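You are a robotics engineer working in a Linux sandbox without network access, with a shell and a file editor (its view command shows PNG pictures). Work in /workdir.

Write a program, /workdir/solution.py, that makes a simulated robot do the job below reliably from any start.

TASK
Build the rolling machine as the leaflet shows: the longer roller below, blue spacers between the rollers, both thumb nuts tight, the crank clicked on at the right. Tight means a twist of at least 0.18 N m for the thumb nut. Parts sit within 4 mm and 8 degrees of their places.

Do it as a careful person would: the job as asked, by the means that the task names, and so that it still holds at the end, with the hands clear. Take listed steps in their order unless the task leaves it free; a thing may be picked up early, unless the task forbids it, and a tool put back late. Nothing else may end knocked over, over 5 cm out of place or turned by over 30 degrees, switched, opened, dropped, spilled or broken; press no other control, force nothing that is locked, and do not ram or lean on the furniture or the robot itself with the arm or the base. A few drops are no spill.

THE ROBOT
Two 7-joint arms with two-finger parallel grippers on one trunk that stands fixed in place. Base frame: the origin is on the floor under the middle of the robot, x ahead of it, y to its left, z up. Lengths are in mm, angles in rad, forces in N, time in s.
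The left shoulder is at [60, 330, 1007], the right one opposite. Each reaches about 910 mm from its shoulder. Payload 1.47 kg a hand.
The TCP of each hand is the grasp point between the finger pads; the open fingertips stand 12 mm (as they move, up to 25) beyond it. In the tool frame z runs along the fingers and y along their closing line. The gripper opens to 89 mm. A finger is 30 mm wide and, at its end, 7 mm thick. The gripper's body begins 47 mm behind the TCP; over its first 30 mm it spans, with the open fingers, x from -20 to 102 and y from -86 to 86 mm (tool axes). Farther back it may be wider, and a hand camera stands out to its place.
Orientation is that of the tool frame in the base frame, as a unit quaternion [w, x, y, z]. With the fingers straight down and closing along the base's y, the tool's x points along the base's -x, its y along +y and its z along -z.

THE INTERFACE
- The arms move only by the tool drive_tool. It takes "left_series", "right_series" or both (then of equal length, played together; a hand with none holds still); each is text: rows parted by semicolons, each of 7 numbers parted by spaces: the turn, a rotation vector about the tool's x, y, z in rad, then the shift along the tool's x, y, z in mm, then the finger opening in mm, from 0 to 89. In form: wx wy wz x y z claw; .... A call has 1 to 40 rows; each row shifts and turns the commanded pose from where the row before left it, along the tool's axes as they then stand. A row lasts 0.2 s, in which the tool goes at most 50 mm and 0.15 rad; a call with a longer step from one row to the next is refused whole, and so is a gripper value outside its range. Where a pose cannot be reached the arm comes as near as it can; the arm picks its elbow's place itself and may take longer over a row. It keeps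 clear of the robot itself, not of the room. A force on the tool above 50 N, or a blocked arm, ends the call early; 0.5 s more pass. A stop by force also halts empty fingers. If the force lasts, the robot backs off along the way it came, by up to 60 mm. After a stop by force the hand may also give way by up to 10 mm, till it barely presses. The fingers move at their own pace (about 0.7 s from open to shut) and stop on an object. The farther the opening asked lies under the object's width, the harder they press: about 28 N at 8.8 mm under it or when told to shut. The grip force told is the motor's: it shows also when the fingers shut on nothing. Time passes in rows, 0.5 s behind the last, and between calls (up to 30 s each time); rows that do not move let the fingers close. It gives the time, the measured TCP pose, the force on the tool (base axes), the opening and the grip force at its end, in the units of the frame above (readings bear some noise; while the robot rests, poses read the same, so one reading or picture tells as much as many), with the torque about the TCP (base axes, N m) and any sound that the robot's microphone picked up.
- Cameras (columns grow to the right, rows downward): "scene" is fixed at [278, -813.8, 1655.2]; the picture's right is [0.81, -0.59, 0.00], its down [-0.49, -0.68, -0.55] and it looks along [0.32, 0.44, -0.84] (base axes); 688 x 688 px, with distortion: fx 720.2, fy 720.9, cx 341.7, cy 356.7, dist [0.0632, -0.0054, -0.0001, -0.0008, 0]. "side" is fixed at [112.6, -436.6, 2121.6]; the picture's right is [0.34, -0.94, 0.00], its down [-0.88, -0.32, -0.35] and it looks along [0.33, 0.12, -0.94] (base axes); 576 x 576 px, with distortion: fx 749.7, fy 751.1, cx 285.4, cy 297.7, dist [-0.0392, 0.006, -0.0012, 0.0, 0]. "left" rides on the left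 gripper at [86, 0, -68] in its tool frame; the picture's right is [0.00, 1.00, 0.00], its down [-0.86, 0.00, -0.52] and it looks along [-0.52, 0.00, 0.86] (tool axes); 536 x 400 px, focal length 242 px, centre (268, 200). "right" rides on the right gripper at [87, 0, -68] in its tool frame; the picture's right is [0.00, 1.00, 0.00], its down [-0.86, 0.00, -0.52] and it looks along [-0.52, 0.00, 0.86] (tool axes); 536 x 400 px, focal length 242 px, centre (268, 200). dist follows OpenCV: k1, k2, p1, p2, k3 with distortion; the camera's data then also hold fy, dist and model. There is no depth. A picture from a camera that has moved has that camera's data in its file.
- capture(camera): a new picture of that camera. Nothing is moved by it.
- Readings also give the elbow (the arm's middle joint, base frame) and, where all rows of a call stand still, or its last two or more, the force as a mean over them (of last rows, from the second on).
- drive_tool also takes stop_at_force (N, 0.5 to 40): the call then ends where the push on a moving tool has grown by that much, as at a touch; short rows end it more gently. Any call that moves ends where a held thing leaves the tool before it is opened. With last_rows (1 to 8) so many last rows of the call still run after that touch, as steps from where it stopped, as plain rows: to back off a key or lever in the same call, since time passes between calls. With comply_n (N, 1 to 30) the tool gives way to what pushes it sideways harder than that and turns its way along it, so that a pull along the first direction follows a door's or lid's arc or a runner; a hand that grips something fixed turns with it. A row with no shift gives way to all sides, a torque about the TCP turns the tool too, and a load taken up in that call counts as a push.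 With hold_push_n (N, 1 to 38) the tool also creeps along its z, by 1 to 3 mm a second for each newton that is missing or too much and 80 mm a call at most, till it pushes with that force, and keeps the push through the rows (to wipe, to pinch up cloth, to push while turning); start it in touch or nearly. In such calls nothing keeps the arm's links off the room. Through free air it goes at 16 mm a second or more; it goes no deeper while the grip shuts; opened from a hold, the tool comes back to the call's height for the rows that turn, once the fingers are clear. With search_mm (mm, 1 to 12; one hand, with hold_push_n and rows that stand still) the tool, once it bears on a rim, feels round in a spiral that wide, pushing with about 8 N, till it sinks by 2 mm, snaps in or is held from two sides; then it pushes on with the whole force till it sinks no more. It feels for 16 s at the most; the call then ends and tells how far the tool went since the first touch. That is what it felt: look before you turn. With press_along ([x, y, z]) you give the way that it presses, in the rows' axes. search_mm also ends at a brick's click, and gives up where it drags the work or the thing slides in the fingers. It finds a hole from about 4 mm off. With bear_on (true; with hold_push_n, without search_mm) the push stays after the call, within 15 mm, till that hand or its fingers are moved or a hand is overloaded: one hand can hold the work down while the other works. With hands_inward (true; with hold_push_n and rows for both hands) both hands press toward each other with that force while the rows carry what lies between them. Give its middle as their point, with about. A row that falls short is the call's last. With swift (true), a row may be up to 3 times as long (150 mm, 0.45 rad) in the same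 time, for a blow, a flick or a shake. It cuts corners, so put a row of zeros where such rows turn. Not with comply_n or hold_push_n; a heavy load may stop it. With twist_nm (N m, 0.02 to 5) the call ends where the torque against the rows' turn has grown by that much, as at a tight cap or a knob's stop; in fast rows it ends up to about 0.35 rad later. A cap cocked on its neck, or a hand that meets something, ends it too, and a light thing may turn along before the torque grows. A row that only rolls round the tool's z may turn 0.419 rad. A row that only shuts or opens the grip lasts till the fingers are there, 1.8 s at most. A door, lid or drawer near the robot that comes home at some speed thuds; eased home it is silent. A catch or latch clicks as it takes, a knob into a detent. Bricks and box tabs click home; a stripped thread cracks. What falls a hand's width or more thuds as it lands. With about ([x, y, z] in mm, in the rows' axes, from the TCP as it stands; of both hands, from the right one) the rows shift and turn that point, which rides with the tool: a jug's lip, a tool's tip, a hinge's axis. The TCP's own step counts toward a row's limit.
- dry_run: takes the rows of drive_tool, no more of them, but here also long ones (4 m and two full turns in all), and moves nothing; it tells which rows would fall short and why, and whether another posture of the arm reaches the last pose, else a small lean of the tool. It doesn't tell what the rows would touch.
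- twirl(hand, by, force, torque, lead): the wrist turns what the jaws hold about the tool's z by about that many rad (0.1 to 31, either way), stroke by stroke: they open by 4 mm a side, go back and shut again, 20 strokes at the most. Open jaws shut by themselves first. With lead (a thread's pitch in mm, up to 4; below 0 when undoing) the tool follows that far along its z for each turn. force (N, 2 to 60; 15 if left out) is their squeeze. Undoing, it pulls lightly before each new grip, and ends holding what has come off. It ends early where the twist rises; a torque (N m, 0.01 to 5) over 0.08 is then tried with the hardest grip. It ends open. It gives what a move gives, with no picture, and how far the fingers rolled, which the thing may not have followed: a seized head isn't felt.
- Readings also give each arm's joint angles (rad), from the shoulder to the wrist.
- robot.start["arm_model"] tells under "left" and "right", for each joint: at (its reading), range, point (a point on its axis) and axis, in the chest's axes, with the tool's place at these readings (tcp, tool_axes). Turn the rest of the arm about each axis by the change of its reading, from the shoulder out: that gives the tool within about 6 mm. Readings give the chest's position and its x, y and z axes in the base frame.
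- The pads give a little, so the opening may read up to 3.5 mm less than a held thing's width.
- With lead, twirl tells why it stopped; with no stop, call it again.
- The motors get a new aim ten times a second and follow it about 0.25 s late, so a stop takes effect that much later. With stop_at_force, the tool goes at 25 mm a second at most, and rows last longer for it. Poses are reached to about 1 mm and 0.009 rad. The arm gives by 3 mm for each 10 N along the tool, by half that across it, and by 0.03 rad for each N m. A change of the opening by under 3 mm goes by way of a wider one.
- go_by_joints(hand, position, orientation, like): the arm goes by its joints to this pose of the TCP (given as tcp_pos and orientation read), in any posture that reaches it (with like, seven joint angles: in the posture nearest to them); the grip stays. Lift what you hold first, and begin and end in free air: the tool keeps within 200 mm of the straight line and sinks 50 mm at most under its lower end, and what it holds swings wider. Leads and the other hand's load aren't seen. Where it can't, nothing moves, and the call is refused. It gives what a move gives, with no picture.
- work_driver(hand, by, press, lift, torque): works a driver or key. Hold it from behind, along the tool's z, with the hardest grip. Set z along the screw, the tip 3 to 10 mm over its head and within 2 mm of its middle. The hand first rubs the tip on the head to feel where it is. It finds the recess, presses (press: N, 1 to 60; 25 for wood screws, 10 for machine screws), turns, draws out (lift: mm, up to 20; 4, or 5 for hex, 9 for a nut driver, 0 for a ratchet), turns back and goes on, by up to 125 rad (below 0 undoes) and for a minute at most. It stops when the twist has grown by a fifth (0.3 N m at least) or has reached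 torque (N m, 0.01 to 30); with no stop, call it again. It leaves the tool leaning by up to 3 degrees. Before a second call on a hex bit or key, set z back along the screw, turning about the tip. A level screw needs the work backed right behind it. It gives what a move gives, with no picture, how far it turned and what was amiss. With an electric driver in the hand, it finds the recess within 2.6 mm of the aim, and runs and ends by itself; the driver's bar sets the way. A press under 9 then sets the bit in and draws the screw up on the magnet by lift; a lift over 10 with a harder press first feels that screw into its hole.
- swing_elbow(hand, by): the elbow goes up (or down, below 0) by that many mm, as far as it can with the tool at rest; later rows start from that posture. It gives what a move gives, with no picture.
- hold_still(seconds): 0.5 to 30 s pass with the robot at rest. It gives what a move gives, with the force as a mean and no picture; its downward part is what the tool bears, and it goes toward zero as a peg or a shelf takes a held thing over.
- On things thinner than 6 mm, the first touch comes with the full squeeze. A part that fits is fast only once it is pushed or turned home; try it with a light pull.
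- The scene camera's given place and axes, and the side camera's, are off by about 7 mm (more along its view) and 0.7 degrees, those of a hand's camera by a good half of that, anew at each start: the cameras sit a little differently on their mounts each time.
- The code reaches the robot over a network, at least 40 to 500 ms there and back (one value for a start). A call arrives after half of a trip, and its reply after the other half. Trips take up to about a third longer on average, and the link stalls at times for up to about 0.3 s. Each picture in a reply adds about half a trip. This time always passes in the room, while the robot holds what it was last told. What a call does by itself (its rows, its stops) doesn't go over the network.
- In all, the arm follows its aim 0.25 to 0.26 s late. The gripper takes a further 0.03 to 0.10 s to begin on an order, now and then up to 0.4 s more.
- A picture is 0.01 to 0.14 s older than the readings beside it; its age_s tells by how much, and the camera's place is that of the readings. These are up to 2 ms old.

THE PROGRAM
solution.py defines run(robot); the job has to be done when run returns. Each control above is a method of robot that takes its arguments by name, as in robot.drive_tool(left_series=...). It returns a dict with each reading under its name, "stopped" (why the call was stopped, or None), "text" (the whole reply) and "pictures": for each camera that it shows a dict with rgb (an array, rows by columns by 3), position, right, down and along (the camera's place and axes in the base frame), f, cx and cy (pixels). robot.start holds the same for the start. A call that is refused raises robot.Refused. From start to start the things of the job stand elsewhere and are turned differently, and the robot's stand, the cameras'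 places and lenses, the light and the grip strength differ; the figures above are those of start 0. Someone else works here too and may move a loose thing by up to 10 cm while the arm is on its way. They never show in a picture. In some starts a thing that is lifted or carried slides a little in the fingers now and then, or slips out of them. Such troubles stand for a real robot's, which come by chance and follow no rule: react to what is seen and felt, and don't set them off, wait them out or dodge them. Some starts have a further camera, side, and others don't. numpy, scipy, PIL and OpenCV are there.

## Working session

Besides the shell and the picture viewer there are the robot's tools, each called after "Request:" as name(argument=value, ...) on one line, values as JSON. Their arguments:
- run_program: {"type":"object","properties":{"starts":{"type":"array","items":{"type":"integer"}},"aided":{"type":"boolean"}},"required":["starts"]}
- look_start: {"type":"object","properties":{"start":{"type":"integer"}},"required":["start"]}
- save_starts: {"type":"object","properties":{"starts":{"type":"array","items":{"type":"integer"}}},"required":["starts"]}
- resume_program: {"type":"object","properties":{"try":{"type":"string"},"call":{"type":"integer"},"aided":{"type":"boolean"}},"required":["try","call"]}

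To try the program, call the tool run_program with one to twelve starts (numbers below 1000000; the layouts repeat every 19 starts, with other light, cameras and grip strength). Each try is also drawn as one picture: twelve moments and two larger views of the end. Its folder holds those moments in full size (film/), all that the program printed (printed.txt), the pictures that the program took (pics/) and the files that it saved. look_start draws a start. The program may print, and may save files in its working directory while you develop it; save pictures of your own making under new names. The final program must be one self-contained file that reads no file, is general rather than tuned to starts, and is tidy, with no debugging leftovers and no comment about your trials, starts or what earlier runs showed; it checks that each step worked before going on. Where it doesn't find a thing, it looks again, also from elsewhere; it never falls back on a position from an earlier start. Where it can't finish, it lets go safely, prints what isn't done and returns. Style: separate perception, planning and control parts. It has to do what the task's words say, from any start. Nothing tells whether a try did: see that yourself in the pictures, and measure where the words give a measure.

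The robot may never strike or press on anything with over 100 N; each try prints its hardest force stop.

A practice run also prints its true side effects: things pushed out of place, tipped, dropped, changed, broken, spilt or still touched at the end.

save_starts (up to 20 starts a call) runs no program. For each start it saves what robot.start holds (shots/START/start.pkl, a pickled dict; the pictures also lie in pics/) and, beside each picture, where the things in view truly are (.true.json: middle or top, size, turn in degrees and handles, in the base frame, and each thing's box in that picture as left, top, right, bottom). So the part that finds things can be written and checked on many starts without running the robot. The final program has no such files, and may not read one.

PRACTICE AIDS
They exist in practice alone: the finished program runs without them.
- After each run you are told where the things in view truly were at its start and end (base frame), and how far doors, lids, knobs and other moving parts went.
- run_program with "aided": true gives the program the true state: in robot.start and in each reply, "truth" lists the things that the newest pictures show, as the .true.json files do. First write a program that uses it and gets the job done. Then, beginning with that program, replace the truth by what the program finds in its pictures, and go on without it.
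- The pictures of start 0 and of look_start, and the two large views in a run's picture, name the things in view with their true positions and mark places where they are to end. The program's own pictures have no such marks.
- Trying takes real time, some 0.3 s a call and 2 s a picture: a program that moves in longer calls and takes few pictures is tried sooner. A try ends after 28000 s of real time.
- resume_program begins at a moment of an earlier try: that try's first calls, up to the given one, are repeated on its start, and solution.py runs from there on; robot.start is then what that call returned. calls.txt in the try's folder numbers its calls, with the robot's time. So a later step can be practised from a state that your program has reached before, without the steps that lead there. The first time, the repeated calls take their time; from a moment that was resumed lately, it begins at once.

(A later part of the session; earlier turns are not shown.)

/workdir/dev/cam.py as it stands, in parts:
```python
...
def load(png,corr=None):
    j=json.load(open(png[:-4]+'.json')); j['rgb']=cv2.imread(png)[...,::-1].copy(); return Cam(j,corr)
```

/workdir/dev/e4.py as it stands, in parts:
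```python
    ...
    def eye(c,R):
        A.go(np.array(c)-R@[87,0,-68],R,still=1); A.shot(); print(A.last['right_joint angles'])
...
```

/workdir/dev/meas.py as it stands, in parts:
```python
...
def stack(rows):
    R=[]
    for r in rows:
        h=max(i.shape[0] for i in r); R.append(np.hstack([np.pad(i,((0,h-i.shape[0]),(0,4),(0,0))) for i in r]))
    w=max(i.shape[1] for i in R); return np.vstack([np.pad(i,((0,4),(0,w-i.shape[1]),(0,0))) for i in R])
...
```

```bash
cd /workdir; mkdir -p src; cat > src/10_geometry.py <<'E'
"""Builds the rolling machine of the leaflet with the right arm.

The file has five parts: geometry (poses and the shapes of the kit), perception
(fitting those shapes to pictures), planning (grips that are in reach and clear),
control (guarded moves) and the job (the leaflet's steps, each with its check).
Lengths are in mm; angles are in degrees unless a name or comment says rad.
"""
import itertools
from dataclasses import dataclass, field

import cv2
import numpy as np
from scipy.spatial.transform import Rotation

# =============================================================================
# Geometry
# =============================================================================
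X, Y, Z = np.eye(3)


def turn(axis, degrees):
    return Rotation.from_rotvec(np.radians(degrees) * np.asarray(axis, float)).as_matrix()


def pose(position=(0, 0, 0), rotation=None):
    matrix = np.eye(4)
    matrix[:3, 3] = position
    if rotation is not None:
        matrix[:3, :3] = rotation
    return matrix


def inverse(matrix):
    return pose(-matrix[:3, :3].T @ matrix[:3, 3], matrix[:3, :3].T)


def apply(matrix, points):
    return np.asarray(points, float) @ matrix[:3, :3].T + matrix[:3, 3]


def shifted(matrix, shift):
    """The pose, moved along the axes that it is given in."""
    return pose(shift) @ matrix


def nudged(matrix, step):
    """The pose, moved along and turned (rad) about its own axes."""
    return matrix @ pose(step[:3], Rotation.from_rotvec(step[3:6]).as_matrix())


def rotation_vector(matrix):
    return Rotation.from_matrix(matrix[:3, :3]).as_rotvec()


def difference(a, b):
    """Distance and angle between two poses."""
    return np.linalg.norm(a[:3, 3] - b[:3, 3]), np.degrees(np.linalg.norm(rotation_vector(inverse(a) @ b)))


def heading(vector):
    return np.degrees(np.arctan2(vector[1], vector[0]))


def hand_axes(side, tilt=0.0):
    """Fingers down with the camera towards heading `side`; a positive tilt lifts the camera."""
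    return turn(Z, side) @ turn(Y, -tilt) @ np.diag([1.0, -1.0, -1.0])


def box(low, high, bevel=0.0):
    low, high = np.array(low, float), np.array(high, float)
    signs = np.array(list(itertools.product((-1, 1), repeat=3)))
    half = np.abs(high - low) / 2
    insets = bevel * (1 - np.eye(3)) if bevel else [0]
    return np.concatenate([(low + high) / 2 + signs * (half - inset) for inset in insets])


def rod(axis, radius, start, end, bevel=0.6, at=(0, 0, 0)):
    """A cylinder along axis number `axis`."""
    angles = np.linspace(0, 2 * np.pi, 36, endpoint=False)
    rings = ((radius - bevel, start), (radius, start + bevel), (radius, end - bevel), (radius - bevel, end))
    points = [np.c_[r * np.cos(angles), r * np.sin(angles), np.full(len(angles), a)] for r, a in rings]
    return np.roll(np.concatenate(points), axis + 1, axis=1) + at


def placed(shape, matrix):
    """A shape is a list of convex solids, each given by its corners."""
    return [apply(matrix, solid) for solid in shape]


# The frame's axes: x away from the robot, y along the rollers to the left, z up from the table.
POST_Y, POST_TOP, STUD_X, STUD_TOP = 83.2, 125.3, 19.5, 147.0
PIN_X, PIN_TOP, LEDGE_TOP = -53.0, 91.0, 77.0
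LOWER_AXIS, UPPER_AXIS, STUB_ROOT, STUB_END = 69.0, 99.0, 98.0, 112.0
LEFT, RIGHT = 1, -1


def frame_shape():
    solids = [box((-60, -100, 0), (54.8, 100, 7), 0.5)]
    for y in (POST_Y, -POST_Y):
        solids.append(box((-25.9, y - 7, 0), (25.9, y + 7, 61), 0.5))
        solids.append(box((-72, y - 5, 65.7), (-24, y + 5, LEDGE_TOP), 0.5))
        solids += [box((s * 8.6, y - 7, 0), (s * 25.9, y + 7, POST_TOP), 0.6) for s in (-1, 1)]
    return solids


def slider_shape(height):
    return [box((-7.9, -6.9, 0), (7.9, 6.9, height), 0.8), box((-11.9, -2.3, 0), (11.9, 2.3, height), 0.8)]


FRAME = frame_shape()
STUDS = [rod(2, 3, POST_TOP, STUD_TOP, at=(s * STUD_X, s * POST_Y, 0)) for s in (LEFT, RIGHT)]
PINS = [rod(2, 3, LEDGE_TOP, PIN_TOP, at=(PIN_X, s * POST_Y, 0)) for s in (LEFT, RIGHT)]
ROLLER_BODY = rod(1, 14, -75, 75, 1.0)
CRANK_THROW = 44.0
SHAPES = {
    "drive roller": [ROLLER_BODY, rod(1, 8, -STUB_ROOT, 93, 1.0), rod(1, 5, -STUB_END, 0, 1.0)],
    "plain roller": [ROLLER_BODY, rod(1, 8, -93, 93, 1.0)],
    "bridge plate": [box((-28, -95, 0), (28, 95, 8), 0.3)],
    "feed plate": [box((-23, -95, 0), (23, 95, 4), 0.3)] + [box((-23, s * 65, 0), (23, s * 69, 16), 0.5) for s in (-1, 1)],
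    "spacer": slider_shape(14),
    "pressure block": slider_shape(18),
    "thumb nut": [rod(2, 13.7, 0, 14, 0.8)],
    "crank": [rod(2, 11, 0, 18, 1.0), box((0, -8, 0), (53, 8, 6), 1.0), rod(2, 9, 6, 42, 1.5, at=(CRANK_THROW, 0, 0))],
}

CAMERA_IN_TOOL = np.array([87.0, 0.0, -68.0])
OPEN = 89.0


def fingertip(opening):
    """How far the fingertips stand beyond the TCP; the fingers swing on 55 mm links."""
    return np.sqrt(55.0 ** 2 - (35.5 - (OPEN - opening) / 2) ** 2) - 30.0


def gripper_shape(opening):
    """The fingers, their links and the palm, in tool axes."""
    tip, y = fingertip(opening), opening / 2
    solids = [box((-38, -52, -150), (38, 52, -78))]
    for s in (-1, 1):
        solids.append(box((-15.5, s * y, tip - 45), (15.5, s * (y + 7), tip)))
        solids.append(box((-11, s * (y + 4), tip - 48), (11, s * (y + 13), tip - 10)))
        solids.append(np.r_[box((-19, s * (y + 3), tip - 54), (19, s * (y + 20), tip - 37)),
                            box((-19, s * (y + 17), tip - 70), (19, s * (y + 35), tip - 54)),
                            box((-19, s * 8, -92), (19, s * 48, -80))])
    return solids


E
cat > src/20_perception.py <<'E'
# =============================================================================
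# Perception
# =============================================================================
def chroma(colours):
    """Log red/green and log blue/green: these don't change with brightness."""
    logs = np.log(colours + 5.0)
    return np.stack([logs[..., 0] - logs[..., 1], logs[..., 2] - logs[..., 1]], axis=-1)


def ramp(value, zero, one):
    return np.clip((value - zero) / (one - zero), 0, 1)


@dataclass
class Lens:
    """What is learnt of the hand camera: its offset on the mount, and the table's hue in it."""
    mount: np.ndarray = field(default_factory=lambda: np.zeros(6))
    table_hue: np.ndarray = field(default_factory=lambda: np.zeros(2))

    def likeness(self, colours, material):
        """From 0 to 1: how much the colours look like the material."""
        hue = chroma(colours) - self.table_hue
        red, blue = hue[..., 0], hue[..., 1]
        if material == "table":
            return ramp(red, 0.13, 0.06) * ramp(np.abs(blue), 0.3, 0.15) * ramp(colours[..., 1], 12, 25)
        if material == "red":
            return ramp(red + 1.2 * np.minimum(blue, 0), 0.2, 0.5) * ramp(red, 0.3, 0.6)
        if material == "blue":
            return ramp(blue - red, 0.2, 0.7)
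        if material == "brass":
            return ramp(-blue - 0.4 * red, 0.0, 0.3) * ramp(red, 0.05, 0.14)
        return ramp(red + 0.5 * blue, 0.04, 0.15) * ramp(red - blue, 0.55, 0.3) * ramp(red, -0.05, 0.05)


MATERIALS = {"frame": "red", "bridge plate": "red", "spacer": "blue", "pressure block": "brass", "crank": "grey",
             "thumb nut": "grey", "drive roller": "grey", "plain roller": "grey", "feed plate": "grey"}


class View:
    """One picture of the hand camera, with the tool's pose and what the hand hides in it."""

    def __init__(self, picture, tool, opening, lens):
        self.image = picture["rgb"].astype(np.float32)
        self.size = np.array(self.image.shape[1::-1])
        u, _, v = np.linalg.svd(np.array([picture["right"], picture["down"], picture["along"]], float).T)
        self.given = pose(picture["position"], u @ v)
        self.focal = picture["f"]
        self.centre = np.array([picture["cx"], picture["cy"]]) - 0.5
        self.tool, self.lens = tool, lens
        self.hand = placed(gripper_shape(opening), tool)
        self._maps = {}

    @property
    def camera(self):
        return nudged(self.given, self.lens.mount)

    def project(self, points, camera=None):
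        local = apply(inverse(self.camera if camera is None else camera), points)
        return local[..., :2] / np.maximum(local[..., 2:], 4.0) * self.focal + self.centre

    def on_level(self, pixel, z):
        """The point at height z that the pixel shows."""
        camera = self.camera
        ray = camera[:3, :3] @ np.append((np.asarray(pixel) - self.centre) / self.focal, 1)
        return camera[:3, 3] + ray * (z - camera[2, 3]) / min(ray[2], -1e-3)

    def scale_at(self, point):
        """Pixels per mm."""
        return self.focal / max(apply(inverse(self.camera), point)[2], 20.0)

    def silhouette(self, solids, grow=0):
        mask = np.zeros(self.image.shape[:2], np.uint8)
        for solid in solids:
            hull = cv2.convexHull(self.project(solid).astype(np.float32))
            cv2.fillConvexPoly(mask, np.int32(np.round(hull * 8)), 1, shift=3)
        if grow:
            mask = cv2.dilate(mask, cv2.getStructuringElement(cv2.MORPH_ELLIPSE, (2 * grow + 1,) * 2))
        return mask > 0

    def likeness(self, material):
        if material not in self._maps:
            smooth = cv2.GaussianBlur(self.image, (0, 0), 0.8)
            self._maps[material] = self.lens.likeness(smooth, material).astype(np.float32)
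        return self._maps[material]


def learn_table_hue(view):
    """The table is the greenest of the large, lit areas."""
    colours = cv2.GaussianBlur(view.image, (0, 0), 2).reshape(-1, 3)
    hues = chroma(colours[colours[:, 1] > np.percentile(colours[:, 1], 45)])
    return np.median(hues[hues[:, 0] < np.percentile(hues[:, 0], 55)], axis=0)


def outline(view, solids, covers=(), spacing=2.5):
    """Points on the outline of the solids, with their pixels and outward normals in the picture."""
    camera = view.camera
    hulls = []
    for solid in [*solids, *covers]:
        pixels = view.project(solid, camera)
        order = cv2.convexHull(pixels.astype(np.float32), returnPoints=False).ravel()
        sides = np.roll(pixels[order], -1, axis=0) - pixels[order]
        lengths = np.maximum(np.linalg.norm(sides, axis=1), 1e-9)
        hulls.append((solid[order], pixels[order], lengths, np.c_[sides[:, 1], -sides[:, 0]] / lengths[:, None]))
    found = []
    for number, (corners, _, lengths, normals) in enumerate(hulls[:len(solids)]):
        depths = apply(inverse(camera), corners)[:, 2]
        if depths.min() < 15:
            continue
        run = np.r_[0, np.cumsum(lengths)]
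        stations = np.arange(spacing / 2, run[-1], spacing)
        side = np.searchsorted(run, stations) - 1
        after = (side + 1) % len(corners)
        share = (stations - run[side]) / lengths[side]
        share = share / depths[after] / (share / depths[after] + (1 - share) / depths[side])
        points = corners[side] + (corners[after] - corners[side]) * share[:, None]
        pixels, normals = view.project(points, camera), normals[side]
        keep = np.all((pixels > 4) & (pixels < view.size - 5), axis=1)
        for other, (_, starts, _, faces) in enumerate(hulls):
            if other != number:
                margin = -0.3 if other < len(solids) else 2.0
                limits = (starts * faces).sum(axis=1)
                keep &= (pixels @ faces.T - limits).max(axis=1) > margin
                keep &= ((pixels + 2.5 * normals) @ faces.T - limits).max(axis=1) > 0.5
        found.append((points[keep], pixels[keep], normals[keep]))
    return [np.concatenate(column) for column in zip(*found)] if found else [np.zeros((0, n)) for n in (3, 2, 2)]


def find_edges(view, pixels, normals, reach, material):
    """Where the material ends along each normal (px from the given pixel), and how clearly (0 to 1)."""
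    steps = np.arange(-reach - 3, reach + 3.01, 0.5)
    grid = (pixels[:, None] + normals[:, None] * steps[None, :, None]).astype(np.float32)
    colours = cv2.remap(view.image, grid[..., 0], grid[..., 1], cv2.INTER_LINEAR, borderMode=cv2.BORDER_REPLICATE)
    windows = np.lib.stride_tricks.sliding_window_view(colours, 13, axis=1)
    inner, outer = windows[..., 1:4].mean(axis=-1), windows[..., 9:12].mean(axis=-1)
    clarity = view.lens.likeness(inner, material) - view.lens.likeness(outer, material)
    contrast = np.linalg.norm(windows[..., 4:6].mean(axis=-1) - windows[..., 7:9].mean(axis=-1), axis=-1)
    merit = clarity * np.sqrt(contrast / (inner + outer + 10).mean(axis=-1)) / (1 + 0.5 * (steps[6:-6] / reach) ** 2)
    rows, best = np.arange(len(pixels)), merit.argmax(axis=1)
    inner, outer, window = inner[rows, best], outer[rows, best], windows[rows, best]
    change = inner - outer
    share = np.einsum("nck,nc->nk", window - outer[..., None], change) / ((change ** 2).sum(axis=1)[:, None] + 1e-6)
    return steps[best + 6] + np.clip((share[:, 2:11].sum(axis=1) - 4.5) * 0.5, -1.5, 1.5), clarity[rows, best]


def robust_solve(residuals, start, prior, spread, softness, rounds=3):
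    """Gauss-Newton with Cauchy weights; the unknowns are held to `prior` within `spread`."""
    free = np.flatnonzero(spread)
    x = start.copy()
    for _ in range(rounds):
        values = residuals(x)
        slopes = np.array([(residuals(x + 1e-3 * spread * np.eye(len(x))[k]) - values) * 1e3 for k in free]).T
        weights = 1 / (1 + (values / softness) ** 2)
        normal = slopes.T @ (slopes * weights[:, None]) + np.eye(len(free))
        pull = slopes.T @ (weights * values) + (x - prior)[free] / spread[free]
        x[free] -= spread[free] * np.linalg.solve(normal, pull)
    return x


@dataclass
class Fit:
    pose: np.ndarray
    support: float      # the share of the visible outline that was found in the pictures
    points: int         # how many outline points were visible


def fit_outline(views, shape, material, guess, spread, reach, covers=(), calibrate=False):
    """Moves the shape from `guess` till its outline lies on the edges in the views.

    `spread` tells how far it may be off along (mm) and about (degrees) its own axes, `reach` how far (mm)
    edges are sought. With `calibrate` the camera's place on its mount is fitted as well.
    """
    lens = views[0].lens
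    spread = np.r_[spread[:3], np.radians(spread[3:]), [5, 5, 8, 0.01, 0.01, 0.01] if calibrate else np.zeros(6)]
    x, prior = np.r_[np.zeros(6), lens.mount], np.zeros(12)
    support, visible = 0.0, 0
    for stage in (reach, reach, reach / 2, reach / 4, 0, 0):
        current = nudged(guess, x)
        seen, visible = [], 0
        for view in views:
            points, pixels, normals = outline(view, placed(shape, current), [*view.hand, *covers])
            visible += len(points)
            if len(points):
                pixel_reach = np.ceil(max(2.0, stage * view.scale_at(current[:3, 3])))
                offsets, clarity = find_edges(view, pixels, normals, pixel_reach, material)
                good = clarity > 0.3
                edges = pixels + normals * offsets[:, None]
                seen.append((view, apply(inverse(current), points[good]), edges[good], normals[good], pixel_reach))
        if sum(len(entry[1]) for entry in seen) < 8:
            return Fit(guess, 0.0, visible)

        def residuals(values):
            moved = nudged(guess, values)
            return np.concatenate([((view.project(apply(moved, local), nudged(view.given, values[6:])) - edges)
                                    * normals).sum(axis=1) for view, local, edges, normals, _ in seen])

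        x = robust_solve(residuals, x, prior, spread, max(entry[4] for entry in seen) / 4)
        lens.mount = x[6:].copy()
        support = np.count_nonzero(np.abs(residuals(x)) < 1.0) / visible
    return Fit(nudged(guess, x), support, visible)


class TopMap:
    """The views laid onto a level plane, as seen from above."""
    CELL = 2.0
    ORIGIN = np.array([150.0, -850.0])
    CELLS = (425, 600)

    @classmethod
    def points(cls, z):
        rows, columns = np.indices(cls.CELLS)
        return np.dstack([cls.ORIGIN[0] + rows * cls.CELL, cls.ORIGIN[1] + columns * cls.CELL, np.full(cls.CELLS, z)])

    @classmethod
    def layers(cls, views, material, z, covers=()):
        """Each view's likeness to the material, NaN where it doesn't show the cell."""
        points = cls.points(z)
        layers = []
        for view in views:
            values = np.where(view.silhouette([*view.hand, *covers], 4), np.nan, view.likeness(material))
            pixels = view.project(points).astype(np.float32)
            layers.append(cv2.remap(values, pixels[..., 0], pixels[..., 1], cv2.INTER_LINEAR, borderValue=np.nan))
        return np.array(layers)

    @classmethod
    def agreed(cls, views, material, z, covers=()):
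        """High only where every view that shows the cell sees the material."""
        return np.nan_to_num(np.fmin.reduce(cls.layers(views, material, z, covers)))

    @classmethod
    def footprint(cls, shape, yaw, radius):
        mask = np.zeros((2 * radius + 1,) * 2, np.uint8)
        for solid in placed(shape, pose(rotation=turn(Z, yaw))):
            hull = cv2.convexHull((solid[:, 1::-1] / cls.CELL + radius).astype(np.float32))
            cv2.fillConvexPoly(mask, np.int32(np.round((hull - 0.2 * np.sign(hull - hull.mean(axis=0))) * 8)), 1, shift=3)
        return mask

    @classmethod
    def matches(cls, values, shape, yaws, count, apart):
        """The best places for the shape's footprint, as (score, x, y, yaw)."""
        radius = int(max(np.linalg.norm(solid[:, :2], axis=1).max() for solid in shape) / cls.CELL) + 5
        best, best_yaw = np.full(values.shape, -1.0), np.zeros(values.shape)
        for yaw in yaws:
            inside = cls.footprint(shape, yaw, radius)
            ring = cv2.dilate(inside, np.ones((7, 7), np.uint8)) - inside
            score = cv2.filter2D(values, -1, np.float32(inside / inside.sum() - ring / ring.sum()),
                                 borderType=cv2.BORDER_CONSTANT)
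            best_yaw[score > best] = yaw
            best = np.maximum(best, score)
        found = []
        for _ in range(count):
            row, column = np.unravel_index(best.argmax(), best.shape)
            found.append((best[row, column], *(cls.ORIGIN + cls.CELL * np.array([row, column])), best_yaw[row, column]))
            cv2.circle(best, (int(column), int(row)), int(apart / cls.CELL), -1.0, -1)
        return found


E
cat > dev/off.py <<'E'
import sys,glob,pickle,time
sys.path.insert(0,'/workdir/dev')
import numpy as np
np.set_printoptions(suppress=True,linewidth=200,precision=2)
for f in sorted(glob.glob('/workdir/src/*.py')): exec(compile(open(f).read(),f,'exec'))
def toolpose(st,h='right'):
    q=st[h+'_orientation']; return pose(st[h+'_tcp_pos'],Rotation.from_quat([q[1],q[2],q[3],q[0]]).as_matrix())
def views(path,lens):
    S=pickle.load(open(path,'rb'))
    return [View(s['pictures']['right'],toolpose(s['state']),s['state']['right_gripper_width'],lens) for s in S],S
def draw(v,sets,k=1.0,crop=None,gam=0.7):
    im=(255*(v.image[...,::-1]/255)**gam).astype(np.uint8); o=np.zeros(2)
    if crop is not None:
        c,r=crop; o=np.clip(np.round(c).astype(int)-r,0,v.size-2*r); im=im[o[1]:o[1]+2*r,o[0]:o[0]+2*r]
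    im=cv2.resize(im,None,fx=k,fy=k,interpolation=cv2.INTER_CUBIC)
    for n,(sol,cov) in enumerate(sets):
        for a in outline(v,sol,cov)[1]: cv2.circle(im,tuple(np.int32(((a-o+.5)*k-.5)*16)),8,[(0,255,255),(255,0,255),(255,255,0),(0,255,0)][n%4],-1,cv2.LINE_AA,4)
    return im
def grid(ims,cols,name='/workdir/pics/a.png'):
    h=max(i.shape[0] for i in ims); w=max(i.shape[1] for i in ims); M=np.zeros(((len(ims)+cols-1)//cols*h,cols*w,3),np.uint8)
    for k,im in enumerate(ims): M[k//cols*h:k//cols*h+im.shape[0],k%cols*w:k%cols*w+im.shape[1]]=im if im.ndim==3 else im[...,None]
    cv2.imwrite(name,M)
E
cat > dev/t1.py <<'E'
exec(open('/workdir/dev/off.py').read())
out={}; ims=[]
for s in (1,2,4,7,10,11,13,15,16,17):
    lens=Lens(); V,S=views(f'runs/005_start{s}/shots.pkl',lens); t=time.time()
    lens.table_hue=learn_table_hue(V[0])
    m=TopMap.matches(TopMap.agreed(V[:2],'red',747),FRAME[:1],range(-20,21,4),1,50)[0]
    f=fit_outline(V[:2],FRAME,'red',pose((m[1],m[2],740),turn(Z,m[3])),(20,20,10,0,0,5),15)
    g=fit_outline(V[3:9],FRAME,'red',f.pose,(20,20,10,0,0,5),15,calibrate=True)
    g=fit_outline(V[3:9],FRAME,'red',g.pose,(20,20,10,0,0,5),3,calibrate=True)
    print(s,lens.table_hue,np.array(m),round(f.support,2),g.pose[:3,3],round(heading(g.pose[:,0]),2),round(g.support,2),g.points,lens.mount*[1,1,1,57,57,57],round(time.time()-t,1))
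    print('    per view',[tuple(np.round(fit_outline([v],FRAME,'red',g.pose,(2,2,2,0,0,0),2).pose[:3,3]-g.pose[:3,3],1).tolist()) for v in V[3:9]])
    out[s]=(lens.mount,lens.table_hue,g.pose)
    if s in (1,2,11,15): ims.append(draw(V[4],[(placed(FRAME,g.pose),V[4].hand),(V[4].hand,[]),(placed(STUDS+PINS,g.pose),[])],1.2))
pickle.dump(out,open('dev/cal.pkl','wb'))
lens=Lens(np.load('dev/x0.npy')[:6]); V,S=views('runs/004_start0/shots.pkl',lens)
for k in (2,5): ims.append(draw(V[k],[(V[k].hand,[])],1.2))
grid(ims,3)
E
python3 dev/t1.py
```

```text
1 [-0.08 -0.17] [   0.78  614.   -302.      0.  ] 0.83 [ 611.14 -299.68  740.34] 0.07 0.89 2645 [-5.52  1.28 -0.8  -0.17  0.21  0.47] 3.3
    per view [(0.0, -0.0, -0.1), (0.1, -0.0, -0.0), (-0.1, 0.1, 0.2), (-0.2, -0.2, -0.2), (0.1, 0.1, 0.1), (0.0, -0.1, -0.2)]
2 [-0.07 -0.2 ] [   0.67  512.   -252.      0.  ] 0.75 [ 511.05 -248.94  740.48] 0.14 0.89 2500 [ -2.46   2.06 -12.85   0.04  -0.1   -0.48] 3.8
    per view [(0.0, -0.1, 0.1), (-0.0, 0.0, 0.0), (-0.0, 0.0, 0.1), (0.2, -0.1, -0.1), (-0.1, 0.1, -0.2), (-0.1, 0.1, -0.0)]
4 [-0.1  -0.16] [   0.82  658.   -250.      0.  ] 0.86 [ 659.66 -249.16  740.33] -0.02 0.92 2490 [-1.05  0.21 -8.69 -0.12  0.27 -0.03] 2.3
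    per view [(0.1, -0.0, -0.1), (-0.1, -0.1, -0.1), (-0.0, 0.2, 0.4), (0.0, -0.0, -0.3), (-0.1, 0.4, -0.1), (0.0, -0.1, -0.1)]
7 [-0.13 -0.16] [   0.83  560.   -250.      0.  ] 0.86 [ 560.93 -250.05  740.17] -0.12 0.89 2784 [-0.33 -1.52 -0.21 -0.04  0.04  0.17] 2.3
    per view [(-0.3, -0.2, 0.0), (0.2, -0.0, 0.1), (0.0, 0.0, 0.2), (-0.0, 0.1, 0.2), (-0.2, 0.5, -0.6), (0.1, 0.0, -0.4)]
10 [-0.09 -0.21] [   0.68  558.   -352.      0.  ] 0.91 [ 559.37 -351.26  739.82] -0.25 0.9 2565 [ 1.   -2.61  2.71 -0.31 -0.42  0.02] 2.3
    per view [(-0.1, -0.1, -0.1), (0.0, 0.1, 0.1), (0.1, -0.0, 0.1), (-0.2, 0.2, 0.1), (0.1, -0.2, 0.1), (0.3, 0.1, -0.2)]
11 [-0.02 -0.21] [   0.74  510.   -298.      0.  ] 0.81 [ 510.08 -298.9   739.87] -0.08 0.84 2817 [ 1.69  0.17  3.49  0.09 -0.31  0.05] 2.7
    per view [(-0.1, 0.0, -0.1), (0.1, -0.2, -0.1), (-0.1, 0.1, 0.1), (-0.0, 0.1, 0.2), (-0.1, 0.5, -0.4), (0.3, -0.1, -0.5)]
13 [-0.15 -0.17] [   0.8  560.  -252.     0. ] 0.84 [ 559.51 -248.99  740.36] -0.22 0.89 2711 [-0.78  1.78 -5.76 -0.02 -0.31  0.44] 2.4
    per view [(-0.0, -0.0, -0.3), (0.2, -0.0, -0.3), (-0.1, 0.1, -0.0), (-0.2, -0.0, 0.1), (-0.1, 0.4, -0.2), (0.1, -0.2, 0.3)]
15 [-0.03 -0.19] [   0.71  614.   -254.      0.  ] 0.83 [ 610.64 -250.99  740.34] 0.1 0.87 2516 [-2.16  4.24  0.72  0.23  0.03 -0.09] 2.2
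    per view [(0.0, 0.0, -0.0), (0.1, 0.2, 0.3), (-0.1, -0.0, -0.2), (0.1, -0.2, 0.2), (0.1, 0.2, -0.1), (0.5, 0.1, -0.8)]
16 [-0.08 -0.2 ] [   0.67  510.   -258.      0.  ] 0.61 [ 510.88 -249.74  739.9 ] -0.0 0.82 2496 [-0.69  1.27 -8.88 -0.05  0.19  0.65] 2.1
    per view [(-0.0, -0.1, 0.1), (0.1, -0.0, -0.3), (-0.0, 0.1, -0.2), (-0.2, -0.1, 0.2), (0.1, 0.2, 0.1), (0.1, -0.1, -0.0)]
17 [-0.08 -0.21] [   0.79  608.   -304.      0.  ] 0.88 [ 611.45 -300.6   740.13] 0.05 0.89 2633 [-1.41 -0.85  5.83  0.5  -0.13  0.11] 2.2
    per view [(-0.1, -0.1, 0.0), (0.1, 0.1, -0.0), (-0.0, -0.1, 0.0), (0.0, -0.0, 0.1), (0.2, 0.2, -0.0), (-0.1, 0.2, -0.1)]
```

View /workdir/pics/a.png

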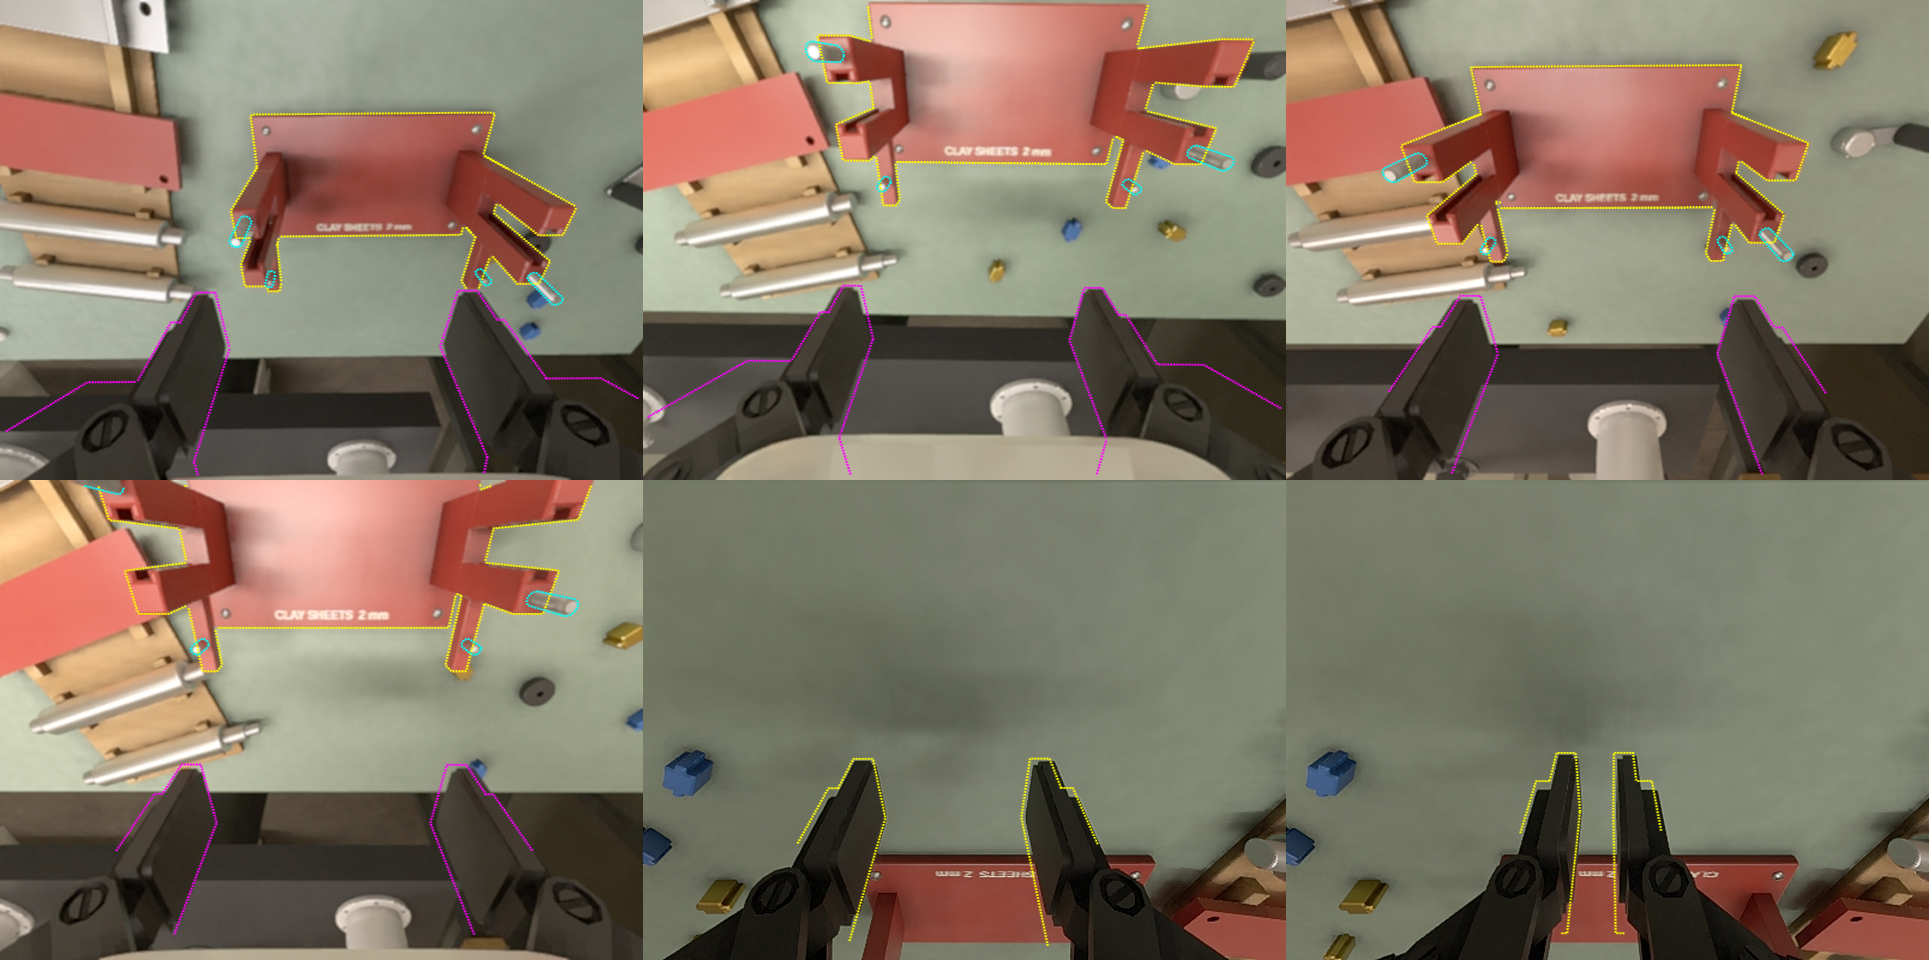

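```bash
cd /workdir && ls -la . src dev && cat src/10_geometry.py
```

```text
.:
total 36
drwxr-xr-x  8 agent agent 4096 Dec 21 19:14 .
drwxr-xr-x 22 root  root  4096 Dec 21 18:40 ..
drwxr-xr-x  2 agent agent 4096 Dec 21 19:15 dev
drwxr-xr-x  2 agent agent 4096 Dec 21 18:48 pics
drwxr-xr-x 15 agent agent 4096 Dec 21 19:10 runs
drwxr-xr-x 21 agent agent 4096 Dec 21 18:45 shots
-rw-r--r--  1 agent agent 3318 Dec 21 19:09 solution.py
drwxr-xr-x  2 agent agent 4096 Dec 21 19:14 src
drwxr-xr-x  3 agent agent 4096 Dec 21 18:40 start0

dev:
total 72
drwxr-xr-x 2 agent agent 4096 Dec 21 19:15 .
drwxr-xr-x 8 agent agent 4096 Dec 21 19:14 ..
-rw-r--r-- 1 agent agent 1747 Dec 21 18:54 ba.py
-rw-r--r-- 1 agent agent 2956 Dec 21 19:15 cal.pkl
-rw-r--r-- 1 agent agent 1245 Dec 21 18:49 cam.py
-rw-r--r-- 1 agent agent  974 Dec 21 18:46 e1.py
-rw-r--r-- 1 agent agent 1961 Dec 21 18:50 e2.py
-rw-r--r-- 1 agent agent  827 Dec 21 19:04 e3.py
-rw-r--r-- 1 agent agent  864 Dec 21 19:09 e4.py
-rw-r--r-- 1 agent agent 5222 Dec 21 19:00 fit.py
-rw-r--r-- 1 agent agent 1756 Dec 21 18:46 lib0.py
-rw-r--r-- 1 agent agent 2454 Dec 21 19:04 lib1.py
-rw-r--r-- 1 agent agent 1924 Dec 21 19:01 meas.py
-rw-r--r-- 1 agent agent  599 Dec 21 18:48 mont.py
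-rw-r--r-- 1 agent agent 1400 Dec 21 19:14 off.py
-rw-r--r-- 1 agent agent 1256 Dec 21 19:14 t1.py
-rw-r--r-- 1 agent agent  328 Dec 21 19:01 x0.npy

src:
total 32
drwxr-xr-x 2 agent agent  4096 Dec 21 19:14 .
drwxr-xr-x 8 agent agent  4096 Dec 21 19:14 ..
-rw-r--r-- 1 agent agent  5562 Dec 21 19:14 10_geometry.py
-rw-r--r-- 1 agent agent 12831 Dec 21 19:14 20_perception.py
"""Builds the rolling machine of the leaflet with the right arm.

The file has five parts: geometry (poses and the shapes of the kit), perception
(fitting those shapes to pictures), planning (grips that are in reach and clear),
control (guarded moves) and the job (the leaflet's steps, each with its check).
Lengths are in mm; angles are in degrees unless a name or comment says rad.
"""
import itertools
from dataclasses import dataclass, field

import cv2
import numpy as np
from scipy.spatial.transform import Rotation

# =============================================================================
# Geometry
# =============================================================================
X, Y, Z = np.eye(3)


def turn(axis, degrees):
    return Rotation.from_rotvec(np.radians(degrees) * np.asarray(axis, float)).as_matrix()


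def pose(position=(0, 0, 0), rotation=None):
    matrix = np.eye(4)
    matrix[:3, 3] = position
    if rotation is not None:
        matrix[:3, :3] = rotation
    return matrix


def inverse(matrix):
    return pose(-matrix[:3, :3].T @ matrix[:3, 3], matrix[:3, :3].T)


def apply(matrix, points):
    return np.asarray(points, float) @ matrix[:3, :3].T + matrix[:3, 3]


def shifted(matrix, shift):
    """The pose, moved along the axes that it is given in."""
    return pose(shift) @ matrix


def nudged(matrix, step):
    """The pose, moved along and turned (rad) about its own axes."""
    return matrix @ pose(step[:3], Rotation.from_rotvec(step[3:6]).as_matrix())


def rotation_vector(matrix):
    return Rotation.from_matrix(matrix[:3, :3]).as_rotvec()


def difference(a, b):
    """Distance and angle between two poses."""
    return np.linalg.norm(a[:3, 3] - b[:3, 3]), np.degrees(np.linalg.norm(rotation_vector(inverse(a) @ b)))


def heading(vector):
    return np.degrees(np.arctan2(vector[1], vector[0]))


def hand_axes(side, tilt=0.0):
    """Fingers down with the camera towards heading `side`; a positive tilt lifts the camera."""
    return turn(Z, side) @ turn(Y, -tilt) @ np.diag([1.0, -1.0, -1.0])


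def box(low, high, bevel=0.0):
    low, high = np.array(low, float), np.array(high, float)
    signs = np.array(list(itertools.product((-1, 1), repeat=3)))
    half = np.abs(high - low) / 2
    insets = bevel * (1 - np.eye(3)) if bevel else [0]
    return np.concatenate([(low + high) / 2 + signs * (half - inset) for inset in insets])


def rod(axis, radius, start, end, bevel=0.6, at=(0, 0, 0)):
    """A cylinder along axis number `axis`."""
    angles = np.linspace(0, 2 * np.pi, 36, endpoint=False)
    rings = ((radius - bevel, start), (radius, start + bevel), (radius, end - bevel), (radius - bevel, end))
    points = [np.c_[r * np.cos(angles), r * np.sin(angles), np.full(len(angles), a)] for r, a in rings]
    return np.roll(np.concatenate(points), axis + 1, axis=1) + at


def placed(shape, matrix):
    """A shape is a list of convex solids, each given by its corners."""
    return [apply(matrix, solid) for solid in shape]


# The frame's axes: x away from the robot, y along the rollers to the left, z up from the table.
POST_Y, POST_TOP, STUD_X, STUD_TOP = 83.2, 125.3, 19.5, 147.0
PIN_X, PIN_TOP, LEDGE_TOP = -53.0, 91.0, 77.0
LOWER_AXIS, UPPER_AXIS, STUB_ROOT, STUB_END = 69.0, 99.0, 98.0, 112.0
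LEFT, RIGHT = 1, -1


def frame_shape():
    solids = [box((-60, -100, 0), (54.8, 100, 7), 0.5)]
    for y in (POST_Y, -POST_Y):
        solids.append(box((-25.9, y - 7, 0), (25.9, y + 7, 61), 0.5))
        solids.append(box((-72, y - 5, 65.7), (-24, y + 5, LEDGE_TOP), 0.5))
        solids += [box((s * 8.6, y - 7, 0), (s * 25.9, y + 7, POST_TOP), 0.6) for s in (-1, 1)]
    return solids


def slider_shape(height):
    return [box((-7.9, -6.9, 0), (7.9, 6.9, height), 0.8), box((-11.9, -2.3, 0), (11.9, 2.3, height), 0.8)]


FRAME = frame_shape()
STUDS = [rod(2, 3, POST_TOP, STUD_TOP, at=(s * STUD_X, s * POST_Y, 0)) for s in (LEFT, RIGHT)]
PINS = [rod(2, 3, LEDGE_TOP, PIN_TOP, at=(PIN_X, s * POST_Y, 0)) for s in (LEFT, RIGHT)]
ROLLER_BODY = rod(1, 14, -75, 75, 1.0)
CRANK_THROW = 44.0
SHAPES = {
    "drive roller": [ROLLER_BODY, rod(1, 8, -STUB_ROOT, 93, 1.0), rod(1, 5, -STUB_END, 0, 1.0)],
    "plain roller": [ROLLER_BODY, rod(1, 8, -93, 93, 1.0)],
    "bridge plate": [box((-28, -95, 0), (28, 95, 8), 0.3)],
    "feed plate": [box((-23, -95, 0), (23, 95, 4), 0.3)] + [box((-23, s * 65, 0), (23, s * 69, 16), 0.5) for s in (-1, 1)],
    "spacer": slider_shape(14),
    "pressure block": slider_shape(18),
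    "thumb nut": [rod(2, 13.7, 0, 14, 0.8)],
    "crank": [rod(2, 11, 0, 18, 1.0), box((0, -8, 0), (53, 8, 6), 1.0), rod(2, 9, 6, 42, 1.5, at=(CRANK_THROW, 0, 0))],
}

CAMERA_IN_TOOL = np.array([87.0, 0.0, -68.0])
OPEN = 89.0


def fingertip(opening):
    """How far the fingertips stand beyond the TCP; the fingers swing on 55 mm links."""
    return np.sqrt(55.0 ** 2 - (35.5 - (OPEN - opening) / 2) ** 2) - 30.0


def gripper_shape(opening):
    """The fingers, their links and the palm, in tool axes."""
    tip, y = fingertip(opening), opening / 2
    solids = [box((-38, -52, -150), (38, 52, -78))]
    for s in (-1, 1):
        solids.append(box((-15.5, s * y, tip - 45), (15.5, s * (y + 7), tip)))
        solids.append(box((-11, s * (y + 4), tip - 48), (11, s * (y + 13), tip - 10)))
        solids.append(np.r_[box((-19, s * (y + 3), tip - 54), (19, s * (y + 20), tip - 37)),
                            box((-19, s * (y + 17), tip - 70), (19, s * (y + 35), tip - 54)),
                            box((-19, s * 8, -92), (19, s * 48, -80))])
    return solids
```

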